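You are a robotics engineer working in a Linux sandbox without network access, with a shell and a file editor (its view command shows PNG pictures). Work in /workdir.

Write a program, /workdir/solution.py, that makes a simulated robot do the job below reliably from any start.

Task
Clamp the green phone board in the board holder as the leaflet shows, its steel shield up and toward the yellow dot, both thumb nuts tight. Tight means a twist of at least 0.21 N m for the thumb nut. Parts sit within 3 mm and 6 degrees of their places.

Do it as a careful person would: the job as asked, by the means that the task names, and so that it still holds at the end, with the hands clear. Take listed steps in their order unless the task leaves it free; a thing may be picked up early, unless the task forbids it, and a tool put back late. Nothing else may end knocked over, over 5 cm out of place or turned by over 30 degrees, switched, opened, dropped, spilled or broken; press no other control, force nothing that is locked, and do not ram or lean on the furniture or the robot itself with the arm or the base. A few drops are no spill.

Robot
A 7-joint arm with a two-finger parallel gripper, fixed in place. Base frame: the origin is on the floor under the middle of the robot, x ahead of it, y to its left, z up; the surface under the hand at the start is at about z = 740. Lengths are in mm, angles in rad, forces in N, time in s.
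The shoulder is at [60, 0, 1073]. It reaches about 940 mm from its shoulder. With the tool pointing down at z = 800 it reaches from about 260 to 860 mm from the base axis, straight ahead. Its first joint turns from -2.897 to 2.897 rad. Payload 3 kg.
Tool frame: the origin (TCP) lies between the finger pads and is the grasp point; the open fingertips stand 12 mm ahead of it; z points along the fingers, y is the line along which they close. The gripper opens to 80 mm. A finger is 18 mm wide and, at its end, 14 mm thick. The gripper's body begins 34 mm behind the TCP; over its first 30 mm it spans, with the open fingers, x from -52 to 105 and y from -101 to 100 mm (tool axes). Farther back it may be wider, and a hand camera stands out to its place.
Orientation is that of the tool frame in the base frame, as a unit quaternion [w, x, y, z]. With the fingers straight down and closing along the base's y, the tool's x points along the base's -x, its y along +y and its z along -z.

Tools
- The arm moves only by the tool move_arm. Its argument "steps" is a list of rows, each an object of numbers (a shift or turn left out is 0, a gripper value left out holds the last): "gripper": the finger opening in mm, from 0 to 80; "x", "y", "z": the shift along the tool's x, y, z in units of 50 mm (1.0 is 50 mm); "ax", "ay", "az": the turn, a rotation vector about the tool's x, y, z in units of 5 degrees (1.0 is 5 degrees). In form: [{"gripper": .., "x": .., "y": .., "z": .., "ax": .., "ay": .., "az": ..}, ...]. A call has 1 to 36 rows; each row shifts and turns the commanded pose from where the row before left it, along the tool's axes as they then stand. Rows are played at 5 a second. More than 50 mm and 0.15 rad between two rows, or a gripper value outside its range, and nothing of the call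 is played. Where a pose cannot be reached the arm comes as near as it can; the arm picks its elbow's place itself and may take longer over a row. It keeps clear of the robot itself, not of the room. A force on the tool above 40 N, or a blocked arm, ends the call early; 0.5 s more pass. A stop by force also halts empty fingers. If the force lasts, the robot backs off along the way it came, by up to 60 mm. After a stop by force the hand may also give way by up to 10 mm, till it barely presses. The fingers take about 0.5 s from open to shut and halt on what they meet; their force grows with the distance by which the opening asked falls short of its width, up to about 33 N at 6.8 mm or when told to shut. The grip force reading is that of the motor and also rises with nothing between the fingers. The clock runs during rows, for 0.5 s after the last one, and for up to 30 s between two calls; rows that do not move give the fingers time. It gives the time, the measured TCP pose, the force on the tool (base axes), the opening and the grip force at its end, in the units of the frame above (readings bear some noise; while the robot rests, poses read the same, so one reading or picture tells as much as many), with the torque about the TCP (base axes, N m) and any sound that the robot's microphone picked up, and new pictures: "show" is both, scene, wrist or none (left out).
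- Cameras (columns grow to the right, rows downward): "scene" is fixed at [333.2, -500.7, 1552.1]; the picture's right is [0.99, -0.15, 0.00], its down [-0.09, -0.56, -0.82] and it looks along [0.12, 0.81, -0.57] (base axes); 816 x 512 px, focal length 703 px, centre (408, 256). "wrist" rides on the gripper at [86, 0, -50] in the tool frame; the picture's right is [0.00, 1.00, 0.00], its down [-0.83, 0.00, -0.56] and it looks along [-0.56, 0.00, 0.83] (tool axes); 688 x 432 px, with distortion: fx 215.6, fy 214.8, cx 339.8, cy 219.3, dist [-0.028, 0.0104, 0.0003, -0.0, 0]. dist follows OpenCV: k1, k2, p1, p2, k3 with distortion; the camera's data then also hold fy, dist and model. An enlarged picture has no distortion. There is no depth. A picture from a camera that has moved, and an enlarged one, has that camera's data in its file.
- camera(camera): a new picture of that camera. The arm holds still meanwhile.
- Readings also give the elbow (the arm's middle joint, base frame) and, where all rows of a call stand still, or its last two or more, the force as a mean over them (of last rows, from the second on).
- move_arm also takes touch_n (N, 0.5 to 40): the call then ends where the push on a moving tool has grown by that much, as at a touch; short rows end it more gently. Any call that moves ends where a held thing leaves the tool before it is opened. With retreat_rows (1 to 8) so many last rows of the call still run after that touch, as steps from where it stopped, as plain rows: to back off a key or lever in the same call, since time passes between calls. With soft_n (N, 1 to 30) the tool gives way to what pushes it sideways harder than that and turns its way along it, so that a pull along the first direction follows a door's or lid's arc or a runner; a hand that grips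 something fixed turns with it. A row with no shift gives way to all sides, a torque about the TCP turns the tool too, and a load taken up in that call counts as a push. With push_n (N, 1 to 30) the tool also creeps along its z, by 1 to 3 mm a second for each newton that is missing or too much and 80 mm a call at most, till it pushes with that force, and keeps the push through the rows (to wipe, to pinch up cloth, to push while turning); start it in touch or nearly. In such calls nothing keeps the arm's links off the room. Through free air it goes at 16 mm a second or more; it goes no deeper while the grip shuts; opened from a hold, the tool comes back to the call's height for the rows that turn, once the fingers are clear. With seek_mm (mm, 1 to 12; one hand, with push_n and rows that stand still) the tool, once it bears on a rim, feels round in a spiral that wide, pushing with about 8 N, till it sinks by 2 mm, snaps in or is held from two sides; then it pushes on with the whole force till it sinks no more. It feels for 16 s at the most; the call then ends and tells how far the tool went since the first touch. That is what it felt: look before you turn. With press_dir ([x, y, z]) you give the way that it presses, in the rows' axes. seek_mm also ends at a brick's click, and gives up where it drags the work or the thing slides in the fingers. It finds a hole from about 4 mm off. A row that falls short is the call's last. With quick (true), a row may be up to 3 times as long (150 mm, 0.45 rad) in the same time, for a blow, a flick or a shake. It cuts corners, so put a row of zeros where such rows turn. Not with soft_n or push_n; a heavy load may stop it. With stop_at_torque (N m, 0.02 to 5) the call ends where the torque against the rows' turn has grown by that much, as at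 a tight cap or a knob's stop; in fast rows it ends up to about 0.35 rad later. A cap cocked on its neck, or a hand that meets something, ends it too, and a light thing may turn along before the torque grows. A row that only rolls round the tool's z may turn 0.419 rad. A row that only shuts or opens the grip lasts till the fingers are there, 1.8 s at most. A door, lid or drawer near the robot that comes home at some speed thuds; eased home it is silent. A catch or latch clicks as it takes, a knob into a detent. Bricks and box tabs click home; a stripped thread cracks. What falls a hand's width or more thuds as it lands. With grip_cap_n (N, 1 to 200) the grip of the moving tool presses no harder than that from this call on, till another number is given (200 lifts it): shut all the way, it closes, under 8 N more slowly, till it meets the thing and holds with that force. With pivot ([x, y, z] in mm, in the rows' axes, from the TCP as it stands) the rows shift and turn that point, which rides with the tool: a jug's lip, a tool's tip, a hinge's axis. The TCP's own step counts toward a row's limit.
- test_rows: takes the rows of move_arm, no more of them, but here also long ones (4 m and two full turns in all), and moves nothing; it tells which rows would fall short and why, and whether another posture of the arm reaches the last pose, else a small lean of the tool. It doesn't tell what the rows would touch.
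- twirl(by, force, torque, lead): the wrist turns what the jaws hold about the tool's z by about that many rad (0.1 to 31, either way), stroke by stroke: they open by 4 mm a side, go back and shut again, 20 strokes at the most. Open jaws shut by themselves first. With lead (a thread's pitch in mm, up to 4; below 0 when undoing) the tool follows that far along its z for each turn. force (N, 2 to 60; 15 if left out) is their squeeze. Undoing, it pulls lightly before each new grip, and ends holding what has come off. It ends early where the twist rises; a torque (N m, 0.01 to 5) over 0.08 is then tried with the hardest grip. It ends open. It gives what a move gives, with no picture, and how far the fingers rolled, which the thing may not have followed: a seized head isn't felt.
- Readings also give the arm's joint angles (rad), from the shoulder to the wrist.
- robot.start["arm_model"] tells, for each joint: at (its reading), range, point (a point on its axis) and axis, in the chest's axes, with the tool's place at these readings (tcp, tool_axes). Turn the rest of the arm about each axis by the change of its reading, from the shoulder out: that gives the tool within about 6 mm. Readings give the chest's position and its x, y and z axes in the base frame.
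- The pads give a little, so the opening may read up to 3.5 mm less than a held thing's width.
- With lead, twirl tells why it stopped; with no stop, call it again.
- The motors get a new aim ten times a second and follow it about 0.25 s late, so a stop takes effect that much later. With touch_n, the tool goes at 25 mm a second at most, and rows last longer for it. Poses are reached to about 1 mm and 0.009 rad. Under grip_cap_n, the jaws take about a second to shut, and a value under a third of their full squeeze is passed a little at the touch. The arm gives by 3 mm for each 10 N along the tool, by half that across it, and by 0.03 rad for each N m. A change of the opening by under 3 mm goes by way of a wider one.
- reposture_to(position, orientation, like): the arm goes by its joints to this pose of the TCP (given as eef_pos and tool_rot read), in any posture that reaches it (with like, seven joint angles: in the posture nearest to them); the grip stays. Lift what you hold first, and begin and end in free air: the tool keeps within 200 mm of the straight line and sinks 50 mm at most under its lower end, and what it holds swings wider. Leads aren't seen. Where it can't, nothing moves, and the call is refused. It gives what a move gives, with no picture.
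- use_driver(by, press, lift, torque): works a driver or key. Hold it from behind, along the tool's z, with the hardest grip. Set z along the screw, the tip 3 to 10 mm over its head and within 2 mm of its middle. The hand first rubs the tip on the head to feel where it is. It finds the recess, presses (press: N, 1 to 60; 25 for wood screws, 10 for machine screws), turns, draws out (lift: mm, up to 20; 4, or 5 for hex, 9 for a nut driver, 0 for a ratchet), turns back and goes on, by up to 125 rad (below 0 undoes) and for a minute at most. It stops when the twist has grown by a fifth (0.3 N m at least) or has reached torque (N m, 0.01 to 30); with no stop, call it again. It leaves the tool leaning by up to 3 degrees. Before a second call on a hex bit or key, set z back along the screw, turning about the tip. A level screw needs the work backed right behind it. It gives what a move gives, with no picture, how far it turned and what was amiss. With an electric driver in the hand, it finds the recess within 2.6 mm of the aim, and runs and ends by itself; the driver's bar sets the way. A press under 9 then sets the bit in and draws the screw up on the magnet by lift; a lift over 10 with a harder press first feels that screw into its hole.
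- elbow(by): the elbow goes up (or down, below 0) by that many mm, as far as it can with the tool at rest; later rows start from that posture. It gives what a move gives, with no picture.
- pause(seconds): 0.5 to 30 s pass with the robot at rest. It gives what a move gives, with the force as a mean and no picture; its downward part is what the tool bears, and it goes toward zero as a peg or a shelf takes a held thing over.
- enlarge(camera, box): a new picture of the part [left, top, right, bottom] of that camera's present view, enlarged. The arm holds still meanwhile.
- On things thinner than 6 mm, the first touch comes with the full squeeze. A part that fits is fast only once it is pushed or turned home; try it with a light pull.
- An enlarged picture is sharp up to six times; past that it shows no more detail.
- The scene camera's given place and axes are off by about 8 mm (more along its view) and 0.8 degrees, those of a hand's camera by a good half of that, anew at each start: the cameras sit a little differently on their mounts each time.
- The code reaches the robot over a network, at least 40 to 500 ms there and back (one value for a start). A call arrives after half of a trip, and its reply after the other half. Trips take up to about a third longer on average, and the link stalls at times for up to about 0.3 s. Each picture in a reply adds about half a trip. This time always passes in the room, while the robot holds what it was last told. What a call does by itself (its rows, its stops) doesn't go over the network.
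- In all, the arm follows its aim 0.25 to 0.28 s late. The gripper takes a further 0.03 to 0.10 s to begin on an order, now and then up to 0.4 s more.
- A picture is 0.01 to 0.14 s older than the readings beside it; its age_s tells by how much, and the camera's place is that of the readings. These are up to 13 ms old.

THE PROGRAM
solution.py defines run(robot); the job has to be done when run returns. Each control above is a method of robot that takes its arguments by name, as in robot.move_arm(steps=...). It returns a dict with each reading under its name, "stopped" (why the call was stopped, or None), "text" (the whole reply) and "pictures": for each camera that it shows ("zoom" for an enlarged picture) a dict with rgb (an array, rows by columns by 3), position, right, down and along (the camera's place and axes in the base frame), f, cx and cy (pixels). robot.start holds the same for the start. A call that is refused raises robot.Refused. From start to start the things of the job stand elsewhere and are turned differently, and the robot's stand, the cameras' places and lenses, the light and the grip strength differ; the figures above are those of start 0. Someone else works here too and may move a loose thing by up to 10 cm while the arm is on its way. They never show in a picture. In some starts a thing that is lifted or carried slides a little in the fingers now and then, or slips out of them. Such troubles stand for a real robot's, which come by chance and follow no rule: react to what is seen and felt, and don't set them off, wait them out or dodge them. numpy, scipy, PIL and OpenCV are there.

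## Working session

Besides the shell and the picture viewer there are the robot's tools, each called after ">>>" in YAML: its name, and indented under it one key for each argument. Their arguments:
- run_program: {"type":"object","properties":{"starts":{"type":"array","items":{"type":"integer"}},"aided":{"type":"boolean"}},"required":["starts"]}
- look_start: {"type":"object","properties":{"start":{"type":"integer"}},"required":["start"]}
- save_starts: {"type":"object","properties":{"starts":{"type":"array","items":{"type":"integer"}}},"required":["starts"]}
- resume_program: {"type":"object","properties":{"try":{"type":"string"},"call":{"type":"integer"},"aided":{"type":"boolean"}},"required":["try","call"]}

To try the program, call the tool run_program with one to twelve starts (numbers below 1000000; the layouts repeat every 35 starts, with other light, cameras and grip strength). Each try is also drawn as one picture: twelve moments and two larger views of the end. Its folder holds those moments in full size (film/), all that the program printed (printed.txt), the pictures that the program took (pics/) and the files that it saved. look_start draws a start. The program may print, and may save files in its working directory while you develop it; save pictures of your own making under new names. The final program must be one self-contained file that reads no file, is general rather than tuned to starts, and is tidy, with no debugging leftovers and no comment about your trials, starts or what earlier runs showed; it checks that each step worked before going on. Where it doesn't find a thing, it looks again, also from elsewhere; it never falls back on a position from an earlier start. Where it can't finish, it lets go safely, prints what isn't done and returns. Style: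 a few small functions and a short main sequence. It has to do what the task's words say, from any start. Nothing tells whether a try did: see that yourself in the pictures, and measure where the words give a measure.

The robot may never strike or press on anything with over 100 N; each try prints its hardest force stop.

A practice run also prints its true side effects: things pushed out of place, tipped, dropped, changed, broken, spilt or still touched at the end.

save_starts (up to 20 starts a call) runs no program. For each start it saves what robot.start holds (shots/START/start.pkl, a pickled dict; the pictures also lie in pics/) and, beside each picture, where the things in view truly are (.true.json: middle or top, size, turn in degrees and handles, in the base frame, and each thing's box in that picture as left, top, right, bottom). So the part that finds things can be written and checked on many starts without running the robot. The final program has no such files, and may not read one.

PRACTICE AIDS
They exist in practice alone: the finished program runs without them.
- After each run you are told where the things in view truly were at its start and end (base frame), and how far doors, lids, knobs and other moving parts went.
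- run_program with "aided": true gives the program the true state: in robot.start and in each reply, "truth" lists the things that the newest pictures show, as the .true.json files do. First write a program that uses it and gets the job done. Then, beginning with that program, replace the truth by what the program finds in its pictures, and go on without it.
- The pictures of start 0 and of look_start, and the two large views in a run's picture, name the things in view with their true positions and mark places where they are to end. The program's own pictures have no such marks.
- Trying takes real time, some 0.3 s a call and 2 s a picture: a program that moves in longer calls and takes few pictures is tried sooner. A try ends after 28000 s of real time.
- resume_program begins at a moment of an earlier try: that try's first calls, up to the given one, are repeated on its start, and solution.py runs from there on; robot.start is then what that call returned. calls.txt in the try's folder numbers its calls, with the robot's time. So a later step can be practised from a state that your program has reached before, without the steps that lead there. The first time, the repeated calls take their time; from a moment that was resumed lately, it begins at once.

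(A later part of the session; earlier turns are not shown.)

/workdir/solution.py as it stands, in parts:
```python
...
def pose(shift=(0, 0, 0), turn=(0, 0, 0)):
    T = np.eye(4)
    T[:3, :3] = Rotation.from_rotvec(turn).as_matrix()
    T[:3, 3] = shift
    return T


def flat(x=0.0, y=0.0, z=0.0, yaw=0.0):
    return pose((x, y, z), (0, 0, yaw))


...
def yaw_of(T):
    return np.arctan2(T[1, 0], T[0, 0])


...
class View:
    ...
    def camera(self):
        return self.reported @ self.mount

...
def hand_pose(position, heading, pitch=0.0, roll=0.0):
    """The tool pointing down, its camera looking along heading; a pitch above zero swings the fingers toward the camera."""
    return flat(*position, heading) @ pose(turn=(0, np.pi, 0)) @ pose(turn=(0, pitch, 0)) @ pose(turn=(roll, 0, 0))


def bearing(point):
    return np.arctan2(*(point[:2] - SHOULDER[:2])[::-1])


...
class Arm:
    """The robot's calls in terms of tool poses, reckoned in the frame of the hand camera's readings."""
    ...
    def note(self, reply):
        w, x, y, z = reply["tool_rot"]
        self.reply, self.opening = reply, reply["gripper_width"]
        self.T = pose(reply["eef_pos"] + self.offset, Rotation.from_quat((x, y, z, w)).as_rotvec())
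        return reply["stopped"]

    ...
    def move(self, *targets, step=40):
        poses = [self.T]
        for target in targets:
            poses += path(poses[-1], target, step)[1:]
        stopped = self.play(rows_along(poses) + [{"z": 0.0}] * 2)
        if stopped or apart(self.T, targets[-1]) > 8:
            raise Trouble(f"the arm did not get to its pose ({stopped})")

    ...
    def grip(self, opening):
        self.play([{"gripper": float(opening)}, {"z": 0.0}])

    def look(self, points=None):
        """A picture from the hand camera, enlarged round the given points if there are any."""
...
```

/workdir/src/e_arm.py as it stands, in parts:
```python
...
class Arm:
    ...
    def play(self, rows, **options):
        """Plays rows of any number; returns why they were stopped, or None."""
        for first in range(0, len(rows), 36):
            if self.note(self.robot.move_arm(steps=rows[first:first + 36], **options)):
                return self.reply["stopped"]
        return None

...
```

```bash
cd /workdir; for s in 0 1 10 16; do echo == $s; grep -E "base|STOPPED|Starting|LET GO|ASIDE|SOUND|sits|NUT|^T|^[0-9]" runs/008_start$s/printed.txt | cut -c1-200; done
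```

```text
== 0
[ 17   32.9] base [396.55 522.25 752.    44.87   0.     0.  ] mount [-1.58 -1.89 -3.71  0.38  0.1   0.04] leaflet [  0.   175.   -12.    -1.72   0.   -24.06]
[ 46   68.7]  sits True [69.93  0.2  -0.03  0.36  0.    0.2 ] let go at [70.08  0.13  0.2   0.44 -0.06  0.09] q=0.78/0.73
[ 72  105.0]  sits True [ -69.43   -0.23    0.19 -179.85    0.05   -0.05] let go at [-69.36  -0.11   0.33 179.87   0.08  -0.  ] q=0.95/0.90
[ 96  137.4]  sits True [ 0.04  1.   12.41 -0.07 -0.19 -0.05] let go at [ 0.23  0.33 12.05  0.13 -0.1  -0.05] q=0.85/0.80
[123  180.8]  sits True [-70.19  -0.16  13.96 179.97  -0.29   0.27] let go at [-70.    -0.03  14.48 179.94   0.13  -0.05] q=0.96/0.91
[147  216.8]  sits True [70.6   0.26 15.   -0.16 -0.49  0.02] let go at [69.62  0.27 14.6  -0.14  0.19  0.06] q=0.93/0.88
[172  253.0]  sits True [-72.37   0.39  28.17 -65.54   0.47  -0.27] let go at [-71.32   0.32  28.28 -59.75   0.02   0.15] q=0.82/0.94
NUT 27.89959611406823 0.858503939989261 0.9651501391702044 [-0.03 -0.06] 5.929068172383812
315.2 13.998 6 None [ 0.39  0.64 -1.57]
NUT 25.625905456654777 0.8349145933887505 0.9579569315184794 [-0.2   0.12] 27.288139890981384
377.4 13.998 6 None [-0.21  0.4  -0.82]
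NUT 23.264466027162825 0.8453900357770426 0.7953900357770426 [-0.06  0.02] 27.047507578661733
[196  387.3]   STOPPED twirl the twist at the wrist rose to the torque asked for
439.3 11.659 6 the twist at the wrist rose to the torque asked for [ 0.79 -0.21 -1.23]
NUT 21.678023867671527 0.8691227714364613 0.8191227714364613 [ 0.14 -0.03] 9.070854481323565
T0 [0.02, 0.11, 0.07] 26.1 33.0
T [0.04, 0.02, 0.35] [0.3, 0.0, 1.0] -1.0435413514994387 26.2
[220  477.2]   STOPPED move_arm stopped in row 3: the force on the tool passed its limit at 40 N (the readings are from after the stop); the commanded pose is now the measured one
Starting over: the arm did not get to its pose (stopped in row 3: the force on the tool passed its limit at 40 N (the readings are from after the stop); the commanded pose is now the measured one)
[220  478.7]  LET GO q=0.81/0.93 [-72.55   0.43  22.09 -39.86   0.36  -0.77] 26.8 32.9
Starting over: the hand cannot get at the thumb nut
[227  487.9]  LET GO q=0.53/0.48 [-87.06  21.69  -4.26 -28.17  -8.67  -0.03] 79.5 0.1
[254  556.1]  sits True [  71.87    0.61   27.9  -123.59    0.19    0.04] let go at [  71.31    0.72   28.28 -119.93   -0.28    0.03] q=0.84/0.94
NUT 28.061835044878194 0.8737303721110629 0.946740115569108 [-0.04  0.27] 10.168005042464795
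618.3 13.998 6 None [-0.29  0.54 -2.22]
NUT 25.521635182352156 0.8342573249346488 0.9557929092331942 [-0.14 -0.04] 26.20105366324644
680.7 13.998 6 None [ 0.02  0.24 -1.95]
NUT 23.485147002648205 0.8502053366527359 0.8002053366527359 [-0.12  0.18] 25.56285540065813
743.8 13.998 6 None [-0.14  0.75 -0.57]
NUT 21.86867082590436 0.8692783854656484 0.8192783854656484 [-0.18  0.38] 16.152127417214107
[282  751.2]   STOPPED twirl the twist at the wrist rose to the torque asked for
810.9 7.208 8 the twist at the wrist rose to the torque asked for [-0.17  0.61  0.58]
NUT 21.591222666407134 0.8731849146719509 0.8231849146719509 [-0.2   0.18] 11.232771587913165
T0 [0.02, 0.11, 0.06] 26.1 32.9
T [0.03, -0.22, 0.33] [-4.8, -2.9, -0.4] -0.9314074479156423 26.0
== 1
[ 17   28.8] base [523.55 523.52 752.   -44.81  -0.     0.  ] mount [ 1.47 -2.3   5.91  0.05  0.03 -0.21] leaflet [  0.   175.   -12.    13.75   0.   -24.06]
Starting over: the fingers met something beside the jaw block
[ 33   45.8]  LET GO q=0.94/0.97 [-150.78  -53.86  -12.    -24.47    0.      0.  ] 70.0 0.1
[ 61   79.2]  sits True [70.03 -0.35  0.1   0.02 -0.01  0.03] let go at [70.06 -0.79  0.61  0.02  0.09  0.02] q=0.96/0.91
Starting over: the jaw block is no longer where it was seen
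[ 72   93.5]  LET GO q=0.03/0.04 [249.94  -0.58 -12.   -70.01  -0.    -0.  ] 79.7 0.1
[105  139.9]  sits True [ -70.34    0.76   -0.04 -180.      0.04    0.05] let go at [-69.99   0.86   0.05 179.77   0.07  -0.17] q=0.94/0.89
[131  172.0]  sits True [ 0.04  0.08 12.19 -0.    0.    0.31] let go at [ 1.17  0.78 12.16 -0.04  0.14 -0.01] q=0.86/0.81
[158  214.3]  sits True [ -69.74    0.41   14.47 -179.6     0.41   -0.22] let go at [ -70.11    0.25   13.74 -179.83    0.24   -0.13] q=0.89/0.84
[185  258.0]  sits True [70.93  0.12 14.54 -0.02 -0.46  0.05] let go at [69.32  0.04 13.31 -0.19 -0.16  0.19] q=0.92/0.87
[208  289.4]  sits True [ 71.84  -0.49  28.02 123.97   0.55  -0.26] let go at [ 72.07  -0.39  27.9  120.32  -0.01  -0.29] q=0.82/0.99
NUT 27.874544396268107 0.8327724017849865 0.9813964847182309 [-0.26 -0.31] 21.450249186395027
347.4 13.998 6 None [ 0.06  0.05 -2.1 ]
NUT 25.306638463357558 0.8229693737880177 0.9715424239130339 [-0.31 -0.46] 26.638412764035813
405.8 13.998 6 None [-0.61  0.04 -1.44]
NUT 22.957485705276895 0.8118352668506139 0.7618352668506139 [-0.23 -0.36] 3.97319484375693
468.2 13.998 6 None [-0.26  0.02 -2.13]
NUT 21.621506291267224 0.8397262092371854 0.7897262092371854 [-0.27 -0.37] 24.467264291511466
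[236  473.8]   STOPPED twirl the twist at the wrist rose to the torque asked for
503.0 4.817 4 the twist at the wrist rose to the torque asked for [ 0.73 -0.32  1.44]
NUT 21.32280674952449 0.8271020444909515 0.7771020444909514 [-0.15 -0.25] 25.080042745742073
T0 [-0.04, 0.11, -0.14] 26.3 25.4
T [-0.05, 0.11, -0.11] [-4.4, 0.0, -0.6] -1.7272742382629376 25.8
T [0.04, 0.0, -0.07] [-6.6, -0.9, 1.6] -2.9451284977891525 25.7
T [-0.09, 0.19, -0.03] [-4.5, -1.1, 0.1] -4.486193847710311 25.2
T [0.02, 0.23, 0.12] [-2.0, 0.3, -0.6] -5.879989592392225 25.2
T [-0.08, 0.04, 0.32] [-5.0, -0.2, -0.5] -7.008960925022072 25.2
[274  557.6]  sits True [-72.01  -0.06  27.97  -5.73  -0.48  -0.26] let go at [-71.95  -0.01  28.23  -0.39  -0.05  -0.11] q=0.82/0.98
NUT 27.827588392052917 0.8163751211670606 0.9801233093082089 [ 0.08 -0.05] 8.529390187398553
615.4 13.998 6 None [ 0.49  0.21 -3.55]
NUT 25.618356929383026 0.8172250362970048 0.9788376903202262 [ 0.2  -0.01] 9.617132345746553
675.2 13.998 6 None [-0.46  0.24 -1.69]
NUT 23.291353683320835 0.8329443764499718 0.7829443764499717 [-0.05 -0.07] 9.758745215503954
[298  684.5]   STOPPED twirl the twist at the wrist rose to the torque asked for
733.5 11.31 6 the twist at the wrist rose to the torque asked for [ 0.01  0.05 -1.83]
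NUT 21.743764326458745 0.8399078780258401 0.7899078780258401 [0.18 0.03] 11.182893305493925
T0 [-0.04, 0.09, 0.0] 27.3 24.6
T [0.11, -0.11, 0.07] [-2.3, 2.6, -0.2] -1.3662744462444076 27.3
T [0.05, -0.13, 0.03] [1.8, 2.8, 0.4] -2.5843657721802438 27.3
T [-0.05, 0.12, 0.04] [0.1, -0.2, -2.1] -4.126237858211097 27.3
T [0.07, -0.12, -0.03] [0.5, 0.3, -1.5] -5.753740051956412 27.3
T [-0.07, 0.08, 0.0] [0.7, -3.4, 0.2] -7.294463610765801 27.2
T [0.0, -0.01, -0.03] [4.1, 2.3, -1.8] -8.66943867832561 26.8
T [-0.06, 0.07, 0.02] [1.2, -3.5, -0.8] -10.696371274563022 26.9
T [-0.06, 0.08, -0.04] [-0.7, 0.9, -0.9] -11.83091772409578 26.7
T [-0.04, 0.13, -0.08] [-1.0, 2.4, -0.2] -13.451555758829503 26.6
T [-0.09, 0.11, -0.15] [-1.5, -0.9, 2.6] -14.831960461220385 26.4
== 10
[ 17   31.2] base [739.95 300.46 752.   -89.95   0.     0.  ] mount [ 0.3  -1.23  4.73 -0.16  0.19  0.61] leaflet [  0.   187.   -12.     0.     0.   -24.06]
[ 45   65.7]  sits True [-70.14   0.06  -0.13 179.82   0.11  -0.18] let go at [-70.22  -0.14   0.55 179.79  -0.04   0.07] q=0.78/0.73
[ 70   98.1]  sits True [70.23  0.85 -0.04 -0.14  0.08  0.2 ] let go at [70.21  0.88  0.09 -0.22  0.18 -0.35] q=0.77/0.72
[ 98  135.1]  sits True [ 0.51  0.58 12.05 -0.19 -0.02  0.27] let go at [ 0.25  0.81 12.24 -0.11 -0.    0.21] q=0.85/0.80
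Starting over: the clamp bar is no longer where it was seen
[107  156.0]  LET GO q=0.05/0.05 [142.97 -11.39 -12.   116.37   0.    -0.  ] 80.0 0.0
[129  191.7]  sits True [69.2   0.48 14.67 -0.01  0.63  0.07] let go at [70.26  0.15 13.68 -0.03  0.13 -0.14] q=0.91/0.86
[145  221.2]  ASIDE
[174  275.8]  sits True [ -70.58    0.2    13.39 -179.83   -0.23    0.02] let go at [ -70.17   -0.1    13.47 -179.84    0.09    0.12] q=0.95/0.90
[199  312.5]  sits True [-72.25  -0.1   27.78 113.92   0.32  -0.02] let go at [-72.34  -0.04  28.01 120.08  -0.04   0.11] q=0.81/0.95
NUT 27.81141966965845 0.8412180178400234 0.9590927404890427 [-0.2   0.07] 22.441536177941213
372.0 13.998 6 None [ 0.4  -0.42 -1.77]
NUT 25.59553159672828 0.821763159476938 0.9596086991882212 [-0.34  0.12] 28.70980668351085
431.6 13.998 6 None [ 0.28 -0.52 -3.8 ]
NUT 23.28020654981333 0.830514730358828 0.7805147303588279 [-0.13  0.18] 6.990596007618183
494.5 13.998 6 None [-0.34  0.02 -1.29]
NUT 22.001154643838618 0.8379909630630047 0.7879909630630046 [-0.1   0.09] 6.147783597984724
[229  504.3]   STOPPED twirl the twist at the wrist rose to the torque asked for
552.3 6.213 6 the twist at the wrist rose to the torque asked for [-0.56 -0.81  0.87]
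NUT 21.800427781463668 0.8270097654363645 0.7770097654363645 [-0.14 -0.17] 2.1041840583016587
T0 [0.03, 0.04, 0.04] 26.1 29.4
T [0.02, -0.01, 0.21] [-0.1, -0.6, 0.4] -1.0210125916224257 26.2
T [-0.03, 0.06, 0.23] [-1.2, -0.8, 0.9] -2.514505123924561 26.3
T [-0.07, 0.02, 0.31] [-1.1, -0.7, 1.5] -4.050384114218649 26.6
[262  605.7]  sits True [72.04 -0.23 28.04 -4.97  0.46 -0.48] let go at [73.07  0.05 28.32  0.08  0.01 -0.05] q=0.79/0.93
NUT 28.125043302436552 0.8055642166175149 0.9715437761126451 [ 0.21 -0.17] 21.998497024544967
665.3 13.998 6 None [-0.54  0.03 -1.97]
NUT 25.871497765306344 0.8413763606268964 0.9736283841710504 [ 0.02 -0.2 ] 1.4704269983830023
722.1 13.998 6 None [-0.17 -0.15 -2.44]
NUT 23.771393326004045 0.83126731585649 0.78126731585649 [ 0.1  -0.25] 18.758826514836336
[281  729.5]   STOPPED twirl the twist at the wrist rose to the torque asked for
790.6 13.648 7 the twist at the wrist rose to the torque asked for [-0.61 -0.38 -0.99]
NUT 22.264115984709633 0.8271038507082472 0.7771038507082472 [ 0.06 -0.14] 26.141370832521797
T0 [-0.02, -0.03, 0.18] 26.2 28.6
T [-0.16, -0.17, 0.28] [-1.6, 3.3, 0.3] -1.1152015199096639 26.3
T [0.14, 0.04, 0.28] [-0.6, 0.2, 0.5] -2.1400150714383903 26.5
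T [0.09, 0.11, 0.02] [-3.0, -1.6, 0.0] -3.6774909662085684 26.7
T [-0.06, -0.09, 0.36] [-3.8, 1.4, 1.8] -5.214636241479128 26.8
== 16
[ 17   32.5] base [559.15 558.65 752.   -45.2    0.     0.  ] mount [ 1.98  3.18 18.49 -0.25  0.25 -0.08] leaflet [  0.   184.   -12.    -5.16   0.   -24.06]
Starting over: the jaw block is no longer where it was seen
[ 30   47.3]  LET GO q=0.03/0.03 [176.4    4.6  -12.    39.75  -0.    -0.  ] 79.9 0.2
[ 60   87.2]  sits True [-69.52   0.16  -0.42 179.75  -0.14   0.13] let go at [-69.75  -0.12  -0.42 179.7   -0.04   0.08] q=0.83/0.78
[ 84  125.0]  sits True [69.95  0.03  0.33  0.07 -0.1  -0.36] let go at [70.36  0.03  0.11  0.08 -0.05 -0.02] q=0.91/0.86
[108  163.3]  sits True [ 0.2   0.45 11.96  0.1   0.18  0.14] let go at [-0.1   0.55 12.46  0.18  0.33 -0.28] q=0.83/0.78
[123  187.0]  ASIDE
[154  241.9]  sits True [ -69.98    0.32   14.62 -179.88    0.38    0.07] let go at [ -70.92    0.06   13.68 -179.81    0.01   -0.05] q=0.87/0.82
Starting over: the clamp bar has shifted in the fingers
[170  271.4]  LET GO q=0.77/0.19 [   6.14  103.7    -8.76 -129.85   -6.72   -0.4 ] 23.2 30.6
[186  304.1]  ASIDE
[217  359.7]  sits True [70.53  0.86 14.52 -0.   -0.64  0.11] let go at [69.85  0.83 13.72  0.11  0.18 -0.16] q=0.90/0.85
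[239  393.4]  sits True [71.87  0.03 27.69 60.01  0.55 -0.42] let go at [71.65  0.39 27.47 59.99  0.19  0.07] q=0.89/0.97
NUT 27.799822733474798 0.8692543201629177 0.9803508712743846 [-0.01  0.11] 14.664448363586084
449.1 13.998 6 None [ 0.3   0.54 -2.15]
NUT 25.363694808516698 0.8909049968930715 0.9678632768259587 [-0.21  0.29] 27.19516253505875
507.9 13.998 6 None [ 0.63  0.72 -2.19]
NUT 23.475647935450752 0.9034742525420031 0.853474252542003 [-0.26  0.05] 27.77773824581245
[258  518.1]   STOPPED twirl the twist at the wrist rose to the torque asked for
566.6 9.983 6 the twist at the wrist rose to the torque asked for [-0.39  0.18 -1.08]
NUT 22.02939054194792 0.8818436037122415 0.8318436037122414 [-0.12  0.11] 20.76272422017118
T0 [-0.03, -0.09, 0.15] 27.2 31.2
T [-0.02, -0.18, 0.13] [-3.8, -0.3, 1.2] -0.9901235605357968 27.2
T [-0.02, -0.01, 0.22] [-2.4, -0.4, 3.7] -2.4582301171176013 27.2
T [0.04, 0.21, 0.07] [-0.7, -0.6, 2.7] -4.15868085807852 27.1
T [0.02, -0.08, 0.16] [-3.0, -0.2, 1.6] -5.6255401625162085 27.1
T [-0.03, 0.17, 0.05] [-2.1, 1.9, 0.4] -7.022896842908232 27.1
T [-0.03, 0.2, 0.01] [-3.2, 0.7, -0.2] -8.581371516196711 26.7
T [0.02, -0.19, -0.04] [-3.7, -0.8, 1.1] -10.140255210528696 26.6
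T [-0.01, 0.14, -0.03] [-1.9, -1.2, 3.0] -11.698475092558082 26.5
T [-0.04, -0.21, -0.03] [-3.6, -1.7, 3.0] -13.191868302940316 26.6
T [0.0, 0.17, -0.1] [-2.1, -0.4, 2.6] -15.099478582212022 26.4
[300  637.1]  sits True [-72.02  -0.25  27.59 113.9    0.64  -0.01] let go at [-71.45  -0.39  27.37 120.11   0.    -0.07] q=0.87/0.96
NUT 27.541111196050792 0.8965665440396676 0.9627698245673114 [0.18 0.23] 7.5325335618943905
696.0 13.998 6 None [-0.18  0.6  -3.2 ]
NUT 25.359089795587465 0.8942789801660519 0.9638351686367889 [0.23 0.14] 9.022569505513635
757.6 13.998 6 None [-0.41  0.18 -1.84]
NUT 23.076712073010867 0.9011539455475663 0.8511539455475663 [0.32 0.2 ] 8.778047912785015
818.9 13.998 6 None [-0.73  0.59 -1.16]
NUT 21.68258682937153 0.9165697364951141 0.866569736495114 [0.24 0.23] 18.808901527968455
[328  827.8]   STOPPED twirl the twist at the wrist rose to the torque asked for
882.5 5.812 7 the twist at the wrist rose to the torque asked for [-0.46 -0.02  1.62]
NUT 21.600891402083334 0.903411535290123 0.8534115352901229 [0.03 0.08] 13.701707575965548
T0 [0.07, -0.25, 0.07] 27.2 30.9
T [-0.01, -0.16, 0.17] [-3.9, -6.4, 1.6] -1.199758117705165 27.2
T [-0.03, 0.17, 0.08] [1.2, 0.0, 0.2] -2.6673794084355773 27.2
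T [0.04, 0.06, 0.0] [0.6, 1.5, 0.4] -4.208078102217049 27.1
T [-0.03, 0.16, -0.08] [1.3, 0.7, -0.3] -5.836420225149975 26.9
T [0.04, -0.09, -0.03] [0.8, 1.8, -2.2] -7.37800608896789 26.9
T [0.09, -0.24, 0.03] [-1.1, -0.6, 0.0] -8.91969986383281 26.9
T [0.07, -0.06, -0.1] [0.8, 2.0, 0.2] -10.460943595369734 26.6
T [0.07, -0.22, -0.06] [-1.2, -0.4, 0.4] -12.08099827809633 26.5
T [-0.09, 0.22, -0.15] [0.8, 0.1, -0.7] -13.701707575965548 26.5
T [-0.12, 0.16, -0.13] [3.1, -1.2, 0.4] -15.322356353814907 26.0
```

View /workdir/runs/008_start1/film.png

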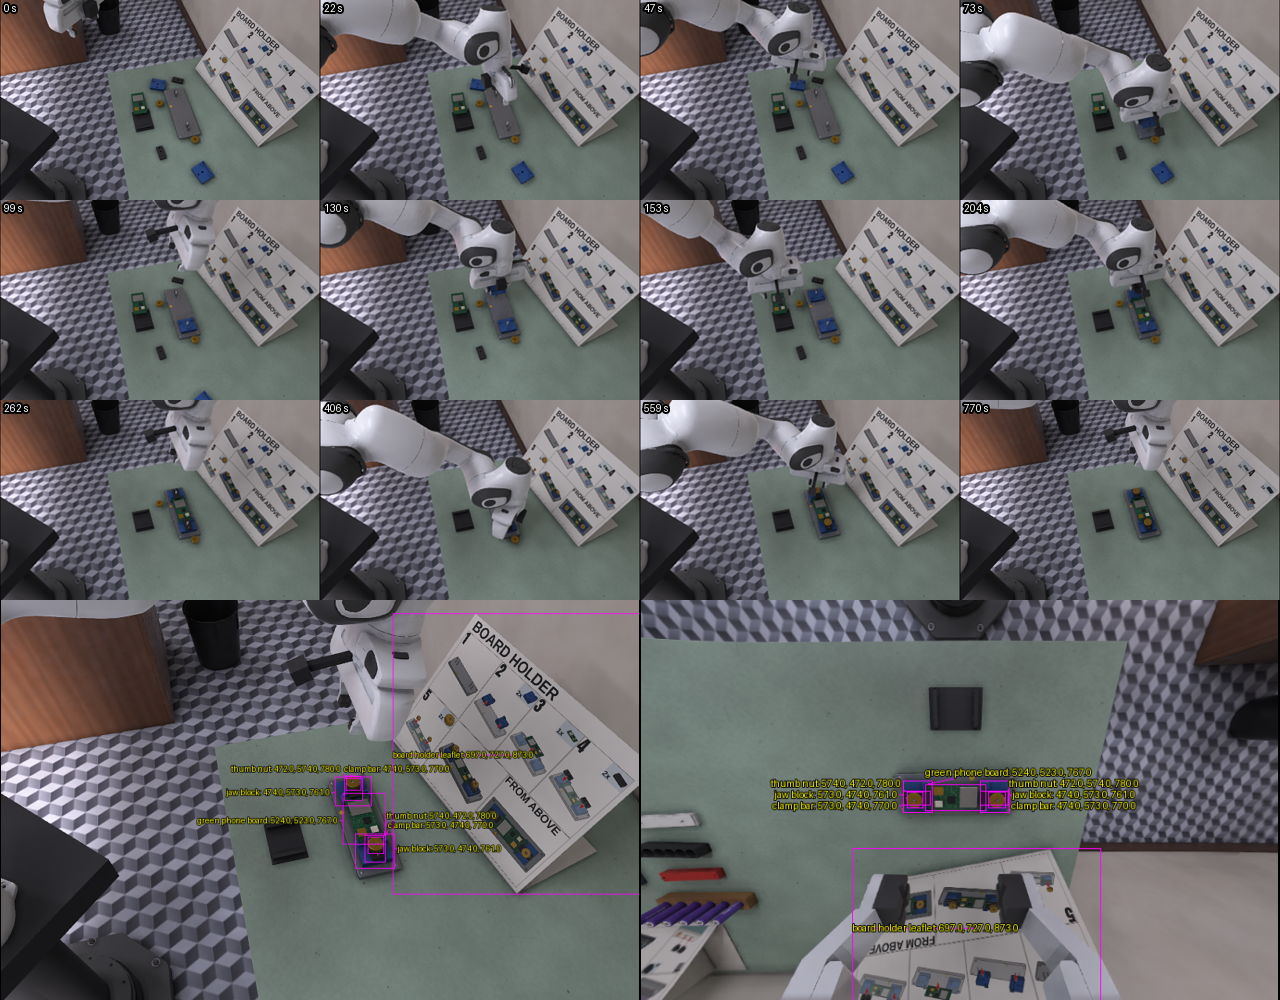

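```bash
cd /workdir && sed -n 295,306p runs/008_start1/calls.txt; cat > tools/exp.sh <<'E'
#!/bin/sh
cd /workdir; cat src/*.py tools/wrap.py $1 > solution.py; python -c "import solution"; rm -rf __pycache__
E
chmod +x tools/exp.sh; cat > tools/e1.py <<'E'

def run(robot):
    r = robot.camera(camera="wrist")
    print(r.get('truth')); print(robot.start.keys())
    robot.start['pictures'] = r['pictures']
    arm = Arm(robot); arm.mount = pose((1.47,-2.3,5.91), np.radians((-0.21,0.03,0.05)))
    arm.look()
    base = flat(523.55,523.52,752,np.radians(-44.81)); seat = base@flat(-72,0,21.7)
    def st(tag): print(tag, round(arm.reply['time'],1), 'yaw', round(np.degrees(yaw_of(arm.T)),1), 'w', arm.opening, 'ff', arm.reply['finger_force'], 'F', arm.reply['force'], arm.reply.get('mean force'), 'T', arm.reply['ft_torque'], arm.reply['stopped'])
    def yaw():
        r = robot.camera(camera="wrist")
        print('  truth', [t for t in r.get('truth', []) if 'nut' in t['name']])
    h0 = bearing(seat[:3,3])+np.pi/4
    for k in range(13):
        goal = hand_pose((*seat[:2,3], seat[2,3]+17), h0 + np.radians(5*k))
        arm.grip(36); arm.move(goal)
        arm.grip(0); arm.note(robot.pause(seconds=0.5)); st('grip')
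        arm.note(robot.pause(seconds=0.5)); st('    ')
    yaw()
E
tools/exp.sh tools/e1.py
```

```text
295 682.1 s move_arm
296 683.3 s move_arm
297 684.5 s move_arm
298 733.5 s twirl
299 734.5 s move_arm
300 738.5 s move_arm
301 738.5 s enlarge
302 739.9 s move_arm
303 741.1 s move_arm
304 742.2 s move_arm
305 743.4 s move_arm
306 745.0 s pause
```

>>> resume_program:
  try: "008_start1"
  call: 299
  aided: true

```text
start 1: the program ran to its end; ended at 811 s after 68 calls; force stops 0; side effects: bc nut0 is still touched; picture: runs/009_start1/film.png
truly, at the start (base frame, mm): jaw block middle [379.0, 591.0, 749.0], turned -69.0 degrees; clamp bar middle [436.0, 657.0, 744.0], turned 14.0 degrees; jaw block middle [697.0, 348.0, 749.0], turned -118.0 degrees; clamp bar middle [544.0, 339.0, 744.0], turned 140.0 degrees; green phone board middle [362.0, 473.0, 750.0], turned -49.0 degrees; thumb nut middle [622.0, 442.0, 747.0], turned 43.0 degrees; thumb nut middle [434.0, 511.0, 747.0], turned -19.0 degrees
truly, at the end (base frame, mm): jaw block middle [573.0, 474.0, 761.0], turned -45.0 degrees; clamp bar middle [573.0, 474.0, 770.0], turned -45.0 degrees; jaw block middle [474.0, 573.0, 761.0], turned 135.0 degrees; clamp bar middle [474.0, 573.0, 770.0], turned 135.0 degrees; green phone board middle [524.0, 523.0, 767.0], turned -45.0 degrees; thumb nut middle [472.0, 574.0, 780.0], turned -34.0 degrees; thumb nut middle [574.0, 472.0, 780.0], turned 11.0 degrees; board holder leaflet middle [697.0, 727.0, 873.0], turned -32.0 degrees
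aw -70.6 w 26.9 ff 24.4 F [0.0, 0.8, -0.7] [-0.44, -0.45, 0.32] T [-0.05, 0.15, -0.02] None
     754.4 yaw -70.6 w 26.9 ff 25.0 F [-1.9, -1.2, 0.3] [-0.46, -0.26, 0.24] T [0.02, -0.12, 0.17] None
grip 759.0 yaw -65.7 w 26.5 ff 24.6 F [3.6, 2.5, 0.8] [3.01, 2.04, 0.11] T [-0.02, 0.04, 0.01] None
     760.0 yaw -65.7 w 26.5 ff 24.8 F [2.8, 3.7, 0.6] [3.03, 1.77, -0.23] T [0.01, 0.01, 0.03] None
grip 765.1 yaw -60.6 w 25.8 ff 24.8 F [1.8, 1.7, 0.3] [0.69, 0.24, 0.76] T [-0.01, 0.09, 0.13] None
     766.1 yaw -60.6 w 25.8 ff 24.6 F [0.2, -0.9, 1.4] [0.95, 0.11, 0.74] T [-0.06, 0.04, 0.25] None
grip 770.5 yaw -56.1 w 25.8 ff 24.7 F [3.6, 2.6, 0.2] [2.21, 2.17, 0.07] T [-0.16, 0.12, -0.05] None
     771.6 yaw -56.1 w 25.8 ff 24.9 F [3.4, 2.1, -0.2] [2.43, 2.44, 0.1] T [-0.21, 0.13, -0.14] None
grip 776.0 yaw -51.2 w 26.1 ff 25.0 F [1.8, 4.1, -0.3] [1.8, 2.12, 0.24] T [-0.09, 0.06, -0.12] None
     777.1 yaw -51.1 w 26.0 ff 25.2 F [2.3, 2.8, 0.1] [2.02, 2.43, 0.26] T [0.11, -0.08, -0.13] None
grip 781.7 yaw -45.9 w 26.6 ff 24.7 F [0.6, 1.9, 0.0] [1.16, 1.1, 0.37] T [-0.16, 0.11, -0.12] None
     782.8 yaw -45.9 w 26.6 ff 24.6 F [0.4, 3.4, 0.1] [1.07, 1.01, 0.31] T [0.02, -0.03, -0.08] None
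grip 787.4 yaw -40.9 w 27.3 ff 25.1 F [-0.5, -0.4, 0.3] [-0.08, 0.27, 0.46] T [0.15, -0.06, -0.04] None
     788.4 yaw -40.9 w 27.3 ff 25.4 F [1.2, 1.7, 0.2] [0.16, 0.1, 0.74] T [-0.19, 0.11, -0.07] None
grip 792.8 yaw -35.4 w 27.3 ff 24.8 F [1.8, 2.2, 0.5] [1.38, 2.28, 0.04] T [-0.16, 0.11, -0.05] None
     793.9 yaw -35.4 w 27.3 ff 25.0 F [3.3, 3.3, -0.5] [1.62, 2.14, 0.14] T [-0.08, 0.02, -0.07] None
grip 798.7 yaw -30.7 w 27.3 ff 24.8 F [0.2, 0.2, 1.7] [1.54, 2.35, 0.15] T [0.16, -0.07, 0.05] None
     799.8 yaw -30.7 w 27.1 ff 24.9 F [1.3, 2.6, -0.3] [1.94, 2.67, 0.06] T [0.11, -0.08, 0.02] None
grip 804.6 yaw -25.7 w 27.1 ff 24.3 F [-1.2, -3.4, 1.0] [-1.08, -1.87, 0.6] T [0.04, -0.03, 0.16] None
     805.6 yaw -25.7 w 27.1 ff 24.6 F [-0.7, -3.2, 1.2] [-0.84, -2.47, 0.6] T [-0.16, 0.11, 0.03] None
grip 810.2 yaw -20.5 w 26.6 ff 24.8 F [1.0, 1.4, 1.3] [1.1, 2.14, 0.35] T [-0.12, 0.09, 0.12] None
     811.3 yaw -20.5 w 26.6 ff 24.8 F [1.6, 1.5, 0.5] [0.92, 2.31, 0.24] T [-0.17, 0.1, 0.07] None
  truth [{'name': 'thumb nut', 'centre': [472.0, 574.0, 780.0], 'size': [28.0, 28.0, 14.0], 'yaw': -34.0, 'tilt': 0, 'foot_top_z': [773.0, 787.0]}, {'name': 'thumb nut', 'centre': [574.0, 472.0, 780.0], 'size': [28.0, 28.0, 14.0], 'yaw': 11.0, 'tilt': 0, 'foot_top_z': [773.0, 787.0]}]
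```

```bash
cd /workdir && cat runs/009_start1/printed.txt | cut -c1-220 | head -16
```

```text
[{'name': 'jaw block', 'centre': [573.0, 474.0, 761.0], 'size': [50.0, 58.0, 18.0], 'yaw': -45.0, 'tilt': 0, 'foot_top_z': [752.0, 770.0]}, {'name': 'clamp bar', 'centre': [573.0, 474.0, 770.0], 'size': [48.0, 24.0, 8.0]
dict_keys(['stopped', 'text', 'time', 'eef_pos', 'tool_rot', 'force', 'mean force', 'ft_torque', 'gripper_width', 'finger_force', 'joint angles', 'elbow', "joints allow a turn about the tool's z of", 'chest position', 'c
grip 741.9 yaw -80.5 w 27.2 ff 24.7 F [1.0, -0.8, -0.2] [1.66, 0.73, 0.21] T [0.0, -0.11, 0.11] None
     743.0 yaw -80.5 w 27.2 ff 25.0 F [1.8, -0.9, 0.6] [1.87, 0.65, 0.24] T [0.04, -0.08, 0.05] None
grip 747.6 yaw -75.7 w 27.2 ff 25.2 F [-2.1, -1.2, 0.0] [-0.68, -0.4, 0.15] T [0.01, -0.09, 0.1] None
     748.6 yaw -75.7 w 27.2 ff 25.4 F [0.2, 0.8, 0.6] [-0.65, -0.11, 0.54] T [-0.01, 0.14, -0.07] None
grip 753.3 yaw -70.6 w 26.9 ff 24.4 F [0.0, 0.8, -0.7] [-0.44, -0.45, 0.32] T [-0.05, 0.15, -0.02] None
     754.4 yaw -70.6 w 26.9 ff 25.0 F [-1.9, -1.2, 0.3] [-0.46, -0.26, 0.24] T [0.02, -0.12, 0.17] None
grip 759.0 yaw -65.7 w 26.5 ff 24.6 F [3.6, 2.5, 0.8] [3.01, 2.04, 0.11] T [-0.02, 0.04, 0.01] None
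     760.0 yaw -65.7 w 26.5 ff 24.8 F [2.8, 3.7, 0.6] [3.03, 1.77, -0.23] T [0.01, 0.01, 0.03] None
grip 765.1 yaw -60.6 w 25.8 ff 24.8 F [1.8, 1.7, 0.3] [0.69, 0.24, 0.76] T [-0.01, 0.09, 0.13] None
     766.1 yaw -60.6 w 25.8 ff 24.6 F [0.2, -0.9, 1.4] [0.95, 0.11, 0.74] T [-0.06, 0.04, 0.25] None
grip 770.5 yaw -56.1 w 25.8 ff 24.7 F [3.6, 2.6, 0.2] [2.21, 2.17, 0.07] T [-0.16, 0.12, -0.05] None
     771.6 yaw -56.1 w 25.8 ff 24.9 F [3.4, 2.1, -0.2] [2.43, 2.44, 0.1] T [-0.21, 0.13, -0.14] None
grip 776.0 yaw -51.2 w 26.1 ff 25.0 F [1.8, 4.1, -0.3] [1.8, 2.12, 0.24] T [-0.09, 0.06, -0.12] None
     777.1 yaw -51.1 w 26.0 ff 25.2 F [2.3, 2.8, 0.1] [2.02, 2.43, 0.26] T [0.11, -0.08, -0.13] None
```

```bash
cd /workdir && cat > tools/e2.py <<'E'

def run(robot):
    r = robot.camera(camera="wrist")
    robot.start['pictures'] = r['pictures']
    arm = Arm(robot); arm.mount = pose((1.47,-2.3,5.91), np.radians((-0.21,0.03,0.05)))
    arm.look()
    base = flat(523.55,523.52,752,np.radians(-44.81)); seat = base@flat(-72,0,21.7)
    def st(tag): print(tag, round(arm.reply['time'],1), 'yaw', round(np.degrees(yaw_of(arm.T)),1), 'w', arm.opening, 'F', arm.reply['force'], 'T', arm.reply['ft_torque'], (arm.reply['stopped'] or '')[:60])
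    def yaw():
        r = robot.camera(camera="wrist")
        y = [t['yaw'] for t in r.get('truth', []) if 'nut' in t['name'] and t['centre'][0] < 500][0]
        print('  truth', y); return y
    y = yaw()
    for step, lim in ((0.2, 0.3), (0.5, 0.3), (0.5, 0.4), (1, 0.4), (1, 0.5), (2, 0.6), (4, 0.8)):
        h = (y + 22.5) % 45 + 90
        goal = hand_pose((*seat[:2,3], seat[2,3]+17), np.radians(h))
        arm.grip(36); arm.move(goal); arm.grip(0); st('grip')
        arm.play([{"az": step}] * int(round(8 / step) if step > 0.3 else 30), stop_at_torque=lim); st(f'  turn {step} {lim}')
        arm.note(robot.pause(seconds=0.5)); st('     ')
        y = yaw()
    h = (y + 22.5) % 45 + 90
    goal = hand_pose((*seat[:2,3], seat[2,3]+17), np.radians(h))
    arm.grip(36); arm.move(goal); arm.grip(0); st('grip')
    for k in range(12):
        arm.play([{"az": -1}] * 2); st('undo'); yaw()
    for k in range(16):
        arm.play([{"az": 1}] * 2); st('do'); yaw()
E
tools/exp.sh tools/e2.py
```

```text
(no output)
```

>>> resume_program:
  try: "008_start1"
  call: 299
  aided: true

```text
start 1: the program ran to its end; ended at 821 s after 104 calls; force stops 0; side effects: bc nut0 is still touched; picture: runs/010_start1/film.png
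truly, at the start (base frame, mm): jaw block middle [379.0, 591.0, 749.0], turned -69.0 degrees; clamp bar middle [436.0, 657.0, 744.0], turned 14.0 degrees; jaw block middle [697.0, 348.0, 749.0], turned -118.0 degrees; clamp bar middle [544.0, 339.0, 744.0], turned 140.0 degrees; green phone board middle [362.0, 473.0, 750.0], turned -49.0 degrees; thumb nut middle [622.0, 442.0, 747.0], turned 43.0 degrees; thumb nut middle [434.0, 511.0, 747.0], turned -19.0 degrees
truly, at the end (base frame, mm): jaw block middle [573.0, 474.0, 761.0], turned -45.0 degrees; clamp bar middle [573.0, 474.0, 770.0], turned -45.0 degrees; jaw block middle [474.0, 573.0, 761.0], turned 135.0 degrees; clamp bar middle [474.0, 573.0, 770.0], turned 135.0 degrees; green phone board middle [524.0, 523.0, 767.0], turned -45.0 degrees; thumb nut middle [472.0, 574.0, 780.0], turned -40.0 degrees; thumb nut middle [574.0, 472.0, 780.0], turned 11.0 degrees; board holder leaflet middle [697.0, 727.0, 873.0], turned -32.0 degrees
09, -0.1] 
      784.9 yaw -100.9 w 26.3 F [-0.4, 1.7, -0.5] T [-0.01, 0.17, -0.23] 
  truth -41.0
grip 789.3 yaw -63.8 w 25.8 F [-1.1, -1.1, 0.4] T [-0.14, 0.22, 0.04] 
undo 790.3 yaw -54.4 w 26.6 F [-3.1, -3.3, 0.5] T [0.08, -0.04, -0.29] 
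  truth -40.0
undo 791.4 yaw -43.9 w 27.2 F [-0.2, -0.8, 0.3] T [0.16, -0.13, -0.14] 
  truth -40.0
undo 792.5 yaw -33.6 w 27.2 F [-2.8, -3.7, 1.3] T [-0.12, 0.09, -0.01] 
  truth -40.0
undo 793.8 yaw -23.4 w 26.5 F [-4.6, -6.4, 1.6] T [-0.05, 0.03, 0.02] 
  truth -40.0
undo 794.9 yaw -14.4 w 26.1 F [-2.6, -4.9, 2.2] T [0.12, 0.07, -0.28] 
  truth -39.0
undo 795.9 yaw -4.4 w 26.7 F [-2.9, -3.6, -0.1] T [0.07, 0.01, -0.28] 
  truth -39.0
undo 797.8 yaw 6.3 w 27.3 F [0.0, -1.7, -0.6] T [0.09, -0.03, -0.01] 
  truth -39.0
undo 798.9 yaw 16.2 w 27.0 F [-0.5, -5.7, 1.8] T [0.02, -0.02, -0.05] 
  truth -39.0
undo 800.0 yaw 26.5 w 25.5 F [0.7, -6.9, 0.7] T [-0.06, 0.01, 0.12] 
  truth -39.0
undo 801.1 yaw 35.7 w 25.6 F [-0.3, -2.0, -0.4] T [-0.03, 0.08, -0.32] 
  truth -33.0
undo 802.1 yaw 45.8 w 25.6 F [-2.5, -5.9, 1.2] T [0.05, -0.07, -0.2] 
  truth -23.0
undo 803.2 yaw 55.8 w 25.6 F [2.2, -3.3, 0.0] T [0.05, 0.06, -0.15] 
  truth -13.0
do 804.3 yaw 46.6 w 25.6 F [2.4, -4.3, -0.2] T [0.12, 0.08, 0.12] 
  truth -21.0
do 805.4 yaw 36.8 w 25.6 F [1.3, -3.2, 0.3] T [-0.15, 0.05, 0.2] 
  truth -30.0
do 806.6 yaw 27.0 w 25.8 F [5.2, -2.7, -0.1] T [-0.1, -0.06, 0.37] 
  truth -36.0
do 807.7 yaw 16.4 w 27.0 F [4.7, -5.4, 0.6] T [-0.08, 0.02, 0.24] 
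  truth -37.0
do 808.8 yaw 6.5 w 27.6 F [4.3, -7.3, 0.2] T [0.17, -0.03, 0.1] 
  truth -37.0
do 809.9 yaw -3.9 w 26.6 F [4.1, -6.6, 0.3] T [0.06, -0.05, -0.03] 
  truth -37.0
do 811.0 yaw -13.7 w 25.5 F [1.5, -10.2, 1.8] T [0.15, -0.06, 0.11] 
  truth -37.0
do 812.2 yaw -23.3 w 25.8 F [-0.8, -8.1, 0.9] T [-0.06, 0.03, 0.34] 
  truth -39.0
do 813.2 yaw -33.5 w 27.0 F [-1.1, -4.7, -0.3] T [0.08, -0.08, 0.25] 
  truth -40.0
do 814.3 yaw -43.5 w 27.6 F [-0.4, -4.3, -0.8] T [0.02, -0.02, 0.13] 
  truth -40.0
do 815.4 yaw -53.9 w 26.4 F [-2.1, -3.4, -0.8] T [0.11, -0.1, -0.06] 
  truth -40.0
do 816.5 yaw -63.1 w 25.5 F [1.6, 2.9, -0.1] T [0.08, -0.02, 0.31] 
  truth -40.0
do 817.6 yaw -73.2 w 26.9 F [2.3, 1.7, 0.1] T [-0.02, 0.09, 0.19] 
  truth -40.0
do 818.8 yaw -83.5 w 27.4 F [1.7, 1.4, 2.1] T [-0.01, -0.14, 0.18] 
  truth -40.0
do 819.9 yaw -93.5 w 27.0 F [0.5, -1.7, 1.8] T [-0.08, 0.1, 0.06] 
  truth -40.0
do 821.1 yaw -103.8 w 26.0 F [1.2, -3.1, 1.6] T [0.0, -0.02, -0.11] 
  truth -40.0
```

```bash
cd /workdir && cat runs/010_start1/printed.txt | cut -c1-220 | head -48
```

```text
  truth -34.0
grip 741.6 yaw -56.5 w 25.4 F [2.0, 1.4, -0.5] T [-0.09, 0.04, -0.08] 
  turn 0.2 0.3 742.6 yaw -57.1 w 25.4 F [-0.7, -1.9, 0.7] T [-0.02, 0.04, 0.03] stopped in row 3: the torque grew by the amount asked; the c
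      743.7 yaw -57.0 w 25.4 F [1.2, -1.3, 0.6] T [-0.14, 0.21, 0.0] 
  truth -34.0
grip 747.4 yaw -56.5 w 25.3 F [-0.9, 0.0, -0.1] T [0.17, -0.22, 0.01] 
  turn 0.5 0.3 748.3 yaw -57.8 w 25.3 F [-0.3, -0.8, 0.1] T [0.08, -0.06, -0.2] stopped in row 2: the torque grew by the amount asked; the c
      749.4 yaw -57.5 w 25.3 F [-0.5, -1.6, 0.1] T [0.13, -0.13, 0.02] 
  truth -35.0
grip 753.0 yaw -57.5 w 25.5 F [2.7, 4.3, -0.2] T [0.04, -0.07, -0.04] 
  turn 0.5 0.4 754.0 yaw -59.4 w 25.5 F [1.2, 0.1, 0.3] T [-0.02, -0.04, -0.22] stopped in row 3: the torque grew by the amount asked; the c
      755.1 yaw -59.2 w 25.5 F [0.4, -0.7, -0.1] T [0.16, -0.2, -0.08] 
  truth -37.0
grip 758.8 yaw -59.1 w 25.5 F [-0.8, -2.3, 1.0] T [0.1, -0.08, 0.07] 
  turn 1 0.4 761.3 yaw -99.5 w 26.2 F [0.4, 0.4, 0.0] T [0.04, -0.18, -0.18] 
      762.4 yaw -99.4 w 26.1 F [1.6, -0.8, 0.5] T [0.07, -0.21, -0.12] 
  truth -38.0
grip 767.0 yaw -60.5 w 25.5 F [0.5, 0.6, 1.0] T [-0.06, 0.06, 0.07] 
  turn 1 0.5 769.6 yaw -100.6 w 25.9 F [-0.6, 3.2, 0.3] T [0.03, 0.01, -0.08] 
      770.7 yaw -100.6 w 26.1 F [-1.8, 1.9, 0.2] T [0.02, -0.1, -0.06] 
  truth -39.0
grip 775.2 yaw -61.3 w 25.7 F [2.0, -0.1, 1.8] T [-0.01, 0.13, 0.09] 
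  turn 2 0.6 777.1 yaw -101.8 w 26.1 F [0.3, -1.5, 0.6] T [0.0, -0.04, -0.11] 
      778.1 yaw -101.8 w 26.0 F [0.5, -2.5, 1.0] T [0.0, -0.14, -0.21] 
  truth -38.0
grip 782.8 yaw -60.7 w 25.4 F [1.2, 0.4, 2.1] T [-0.12, 0.13, 0.06] 
  turn 4 0.8 783.8 yaw -101.0 w 26.4 F [-0.8, 0.5, 0.5] T [0.06, -0.09, -0.1] 
      784.9 yaw -100.9 w 26.3 F [-0.4, 1.7, -0.5] T [-0.01, 0.17, -0.23] 
  truth -41.0
grip 789.3 yaw -63.8 w 25.8 F [-1.1, -1.1, 0.4] T [-0.14, 0.22, 0.04] 
undo 790.3 yaw -54.4 w 26.6 F [-3.1, -3.3, 0.5] T [0.08, -0.04, -0.29] 
  truth -40.0
undo 791.4 yaw -43.9 w 27.2 F [-0.2, -0.8, 0.3] T [0.16, -0.13, -0.14] 
  truth -40.0
undo 792.5 yaw -33.6 w 27.2 F [-2.8, -3.7, 1.3] T [-0.12, 0.09, -0.01] 
  truth -40.0
undo 793.8 yaw -23.4 w 26.5 F [-4.6, -6.4, 1.6] T [-0.05, 0.03, 0.02] 
  truth -40.0
undo 794.9 yaw -14.4 w 26.1 F [-2.6, -4.9, 2.2] T [0.12, 0.07, -0.28] 
  truth -39.0
undo 795.9 yaw -4.4 w 26.7 F [-2.9, -3.6, -0.1] T [0.07, 0.01, -0.28] 
  truth -39.0
undo 797.8 yaw 6.3 w 27.3 F [0.0, -1.7, -0.6] T [0.09, -0.03, -0.01] 
  truth -39.0
undo 798.9 yaw 16.2 w 27.0 F [-0.5, -5.7, 1.8] T [0.02, -0.02, -0.05] 
  truth -39.0
undo 800.0 yaw 26.5 w 25.5 F [0.7, -6.9, 0.7] T [-0.06, 0.01, 0.12] 
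  truth -39.0
```

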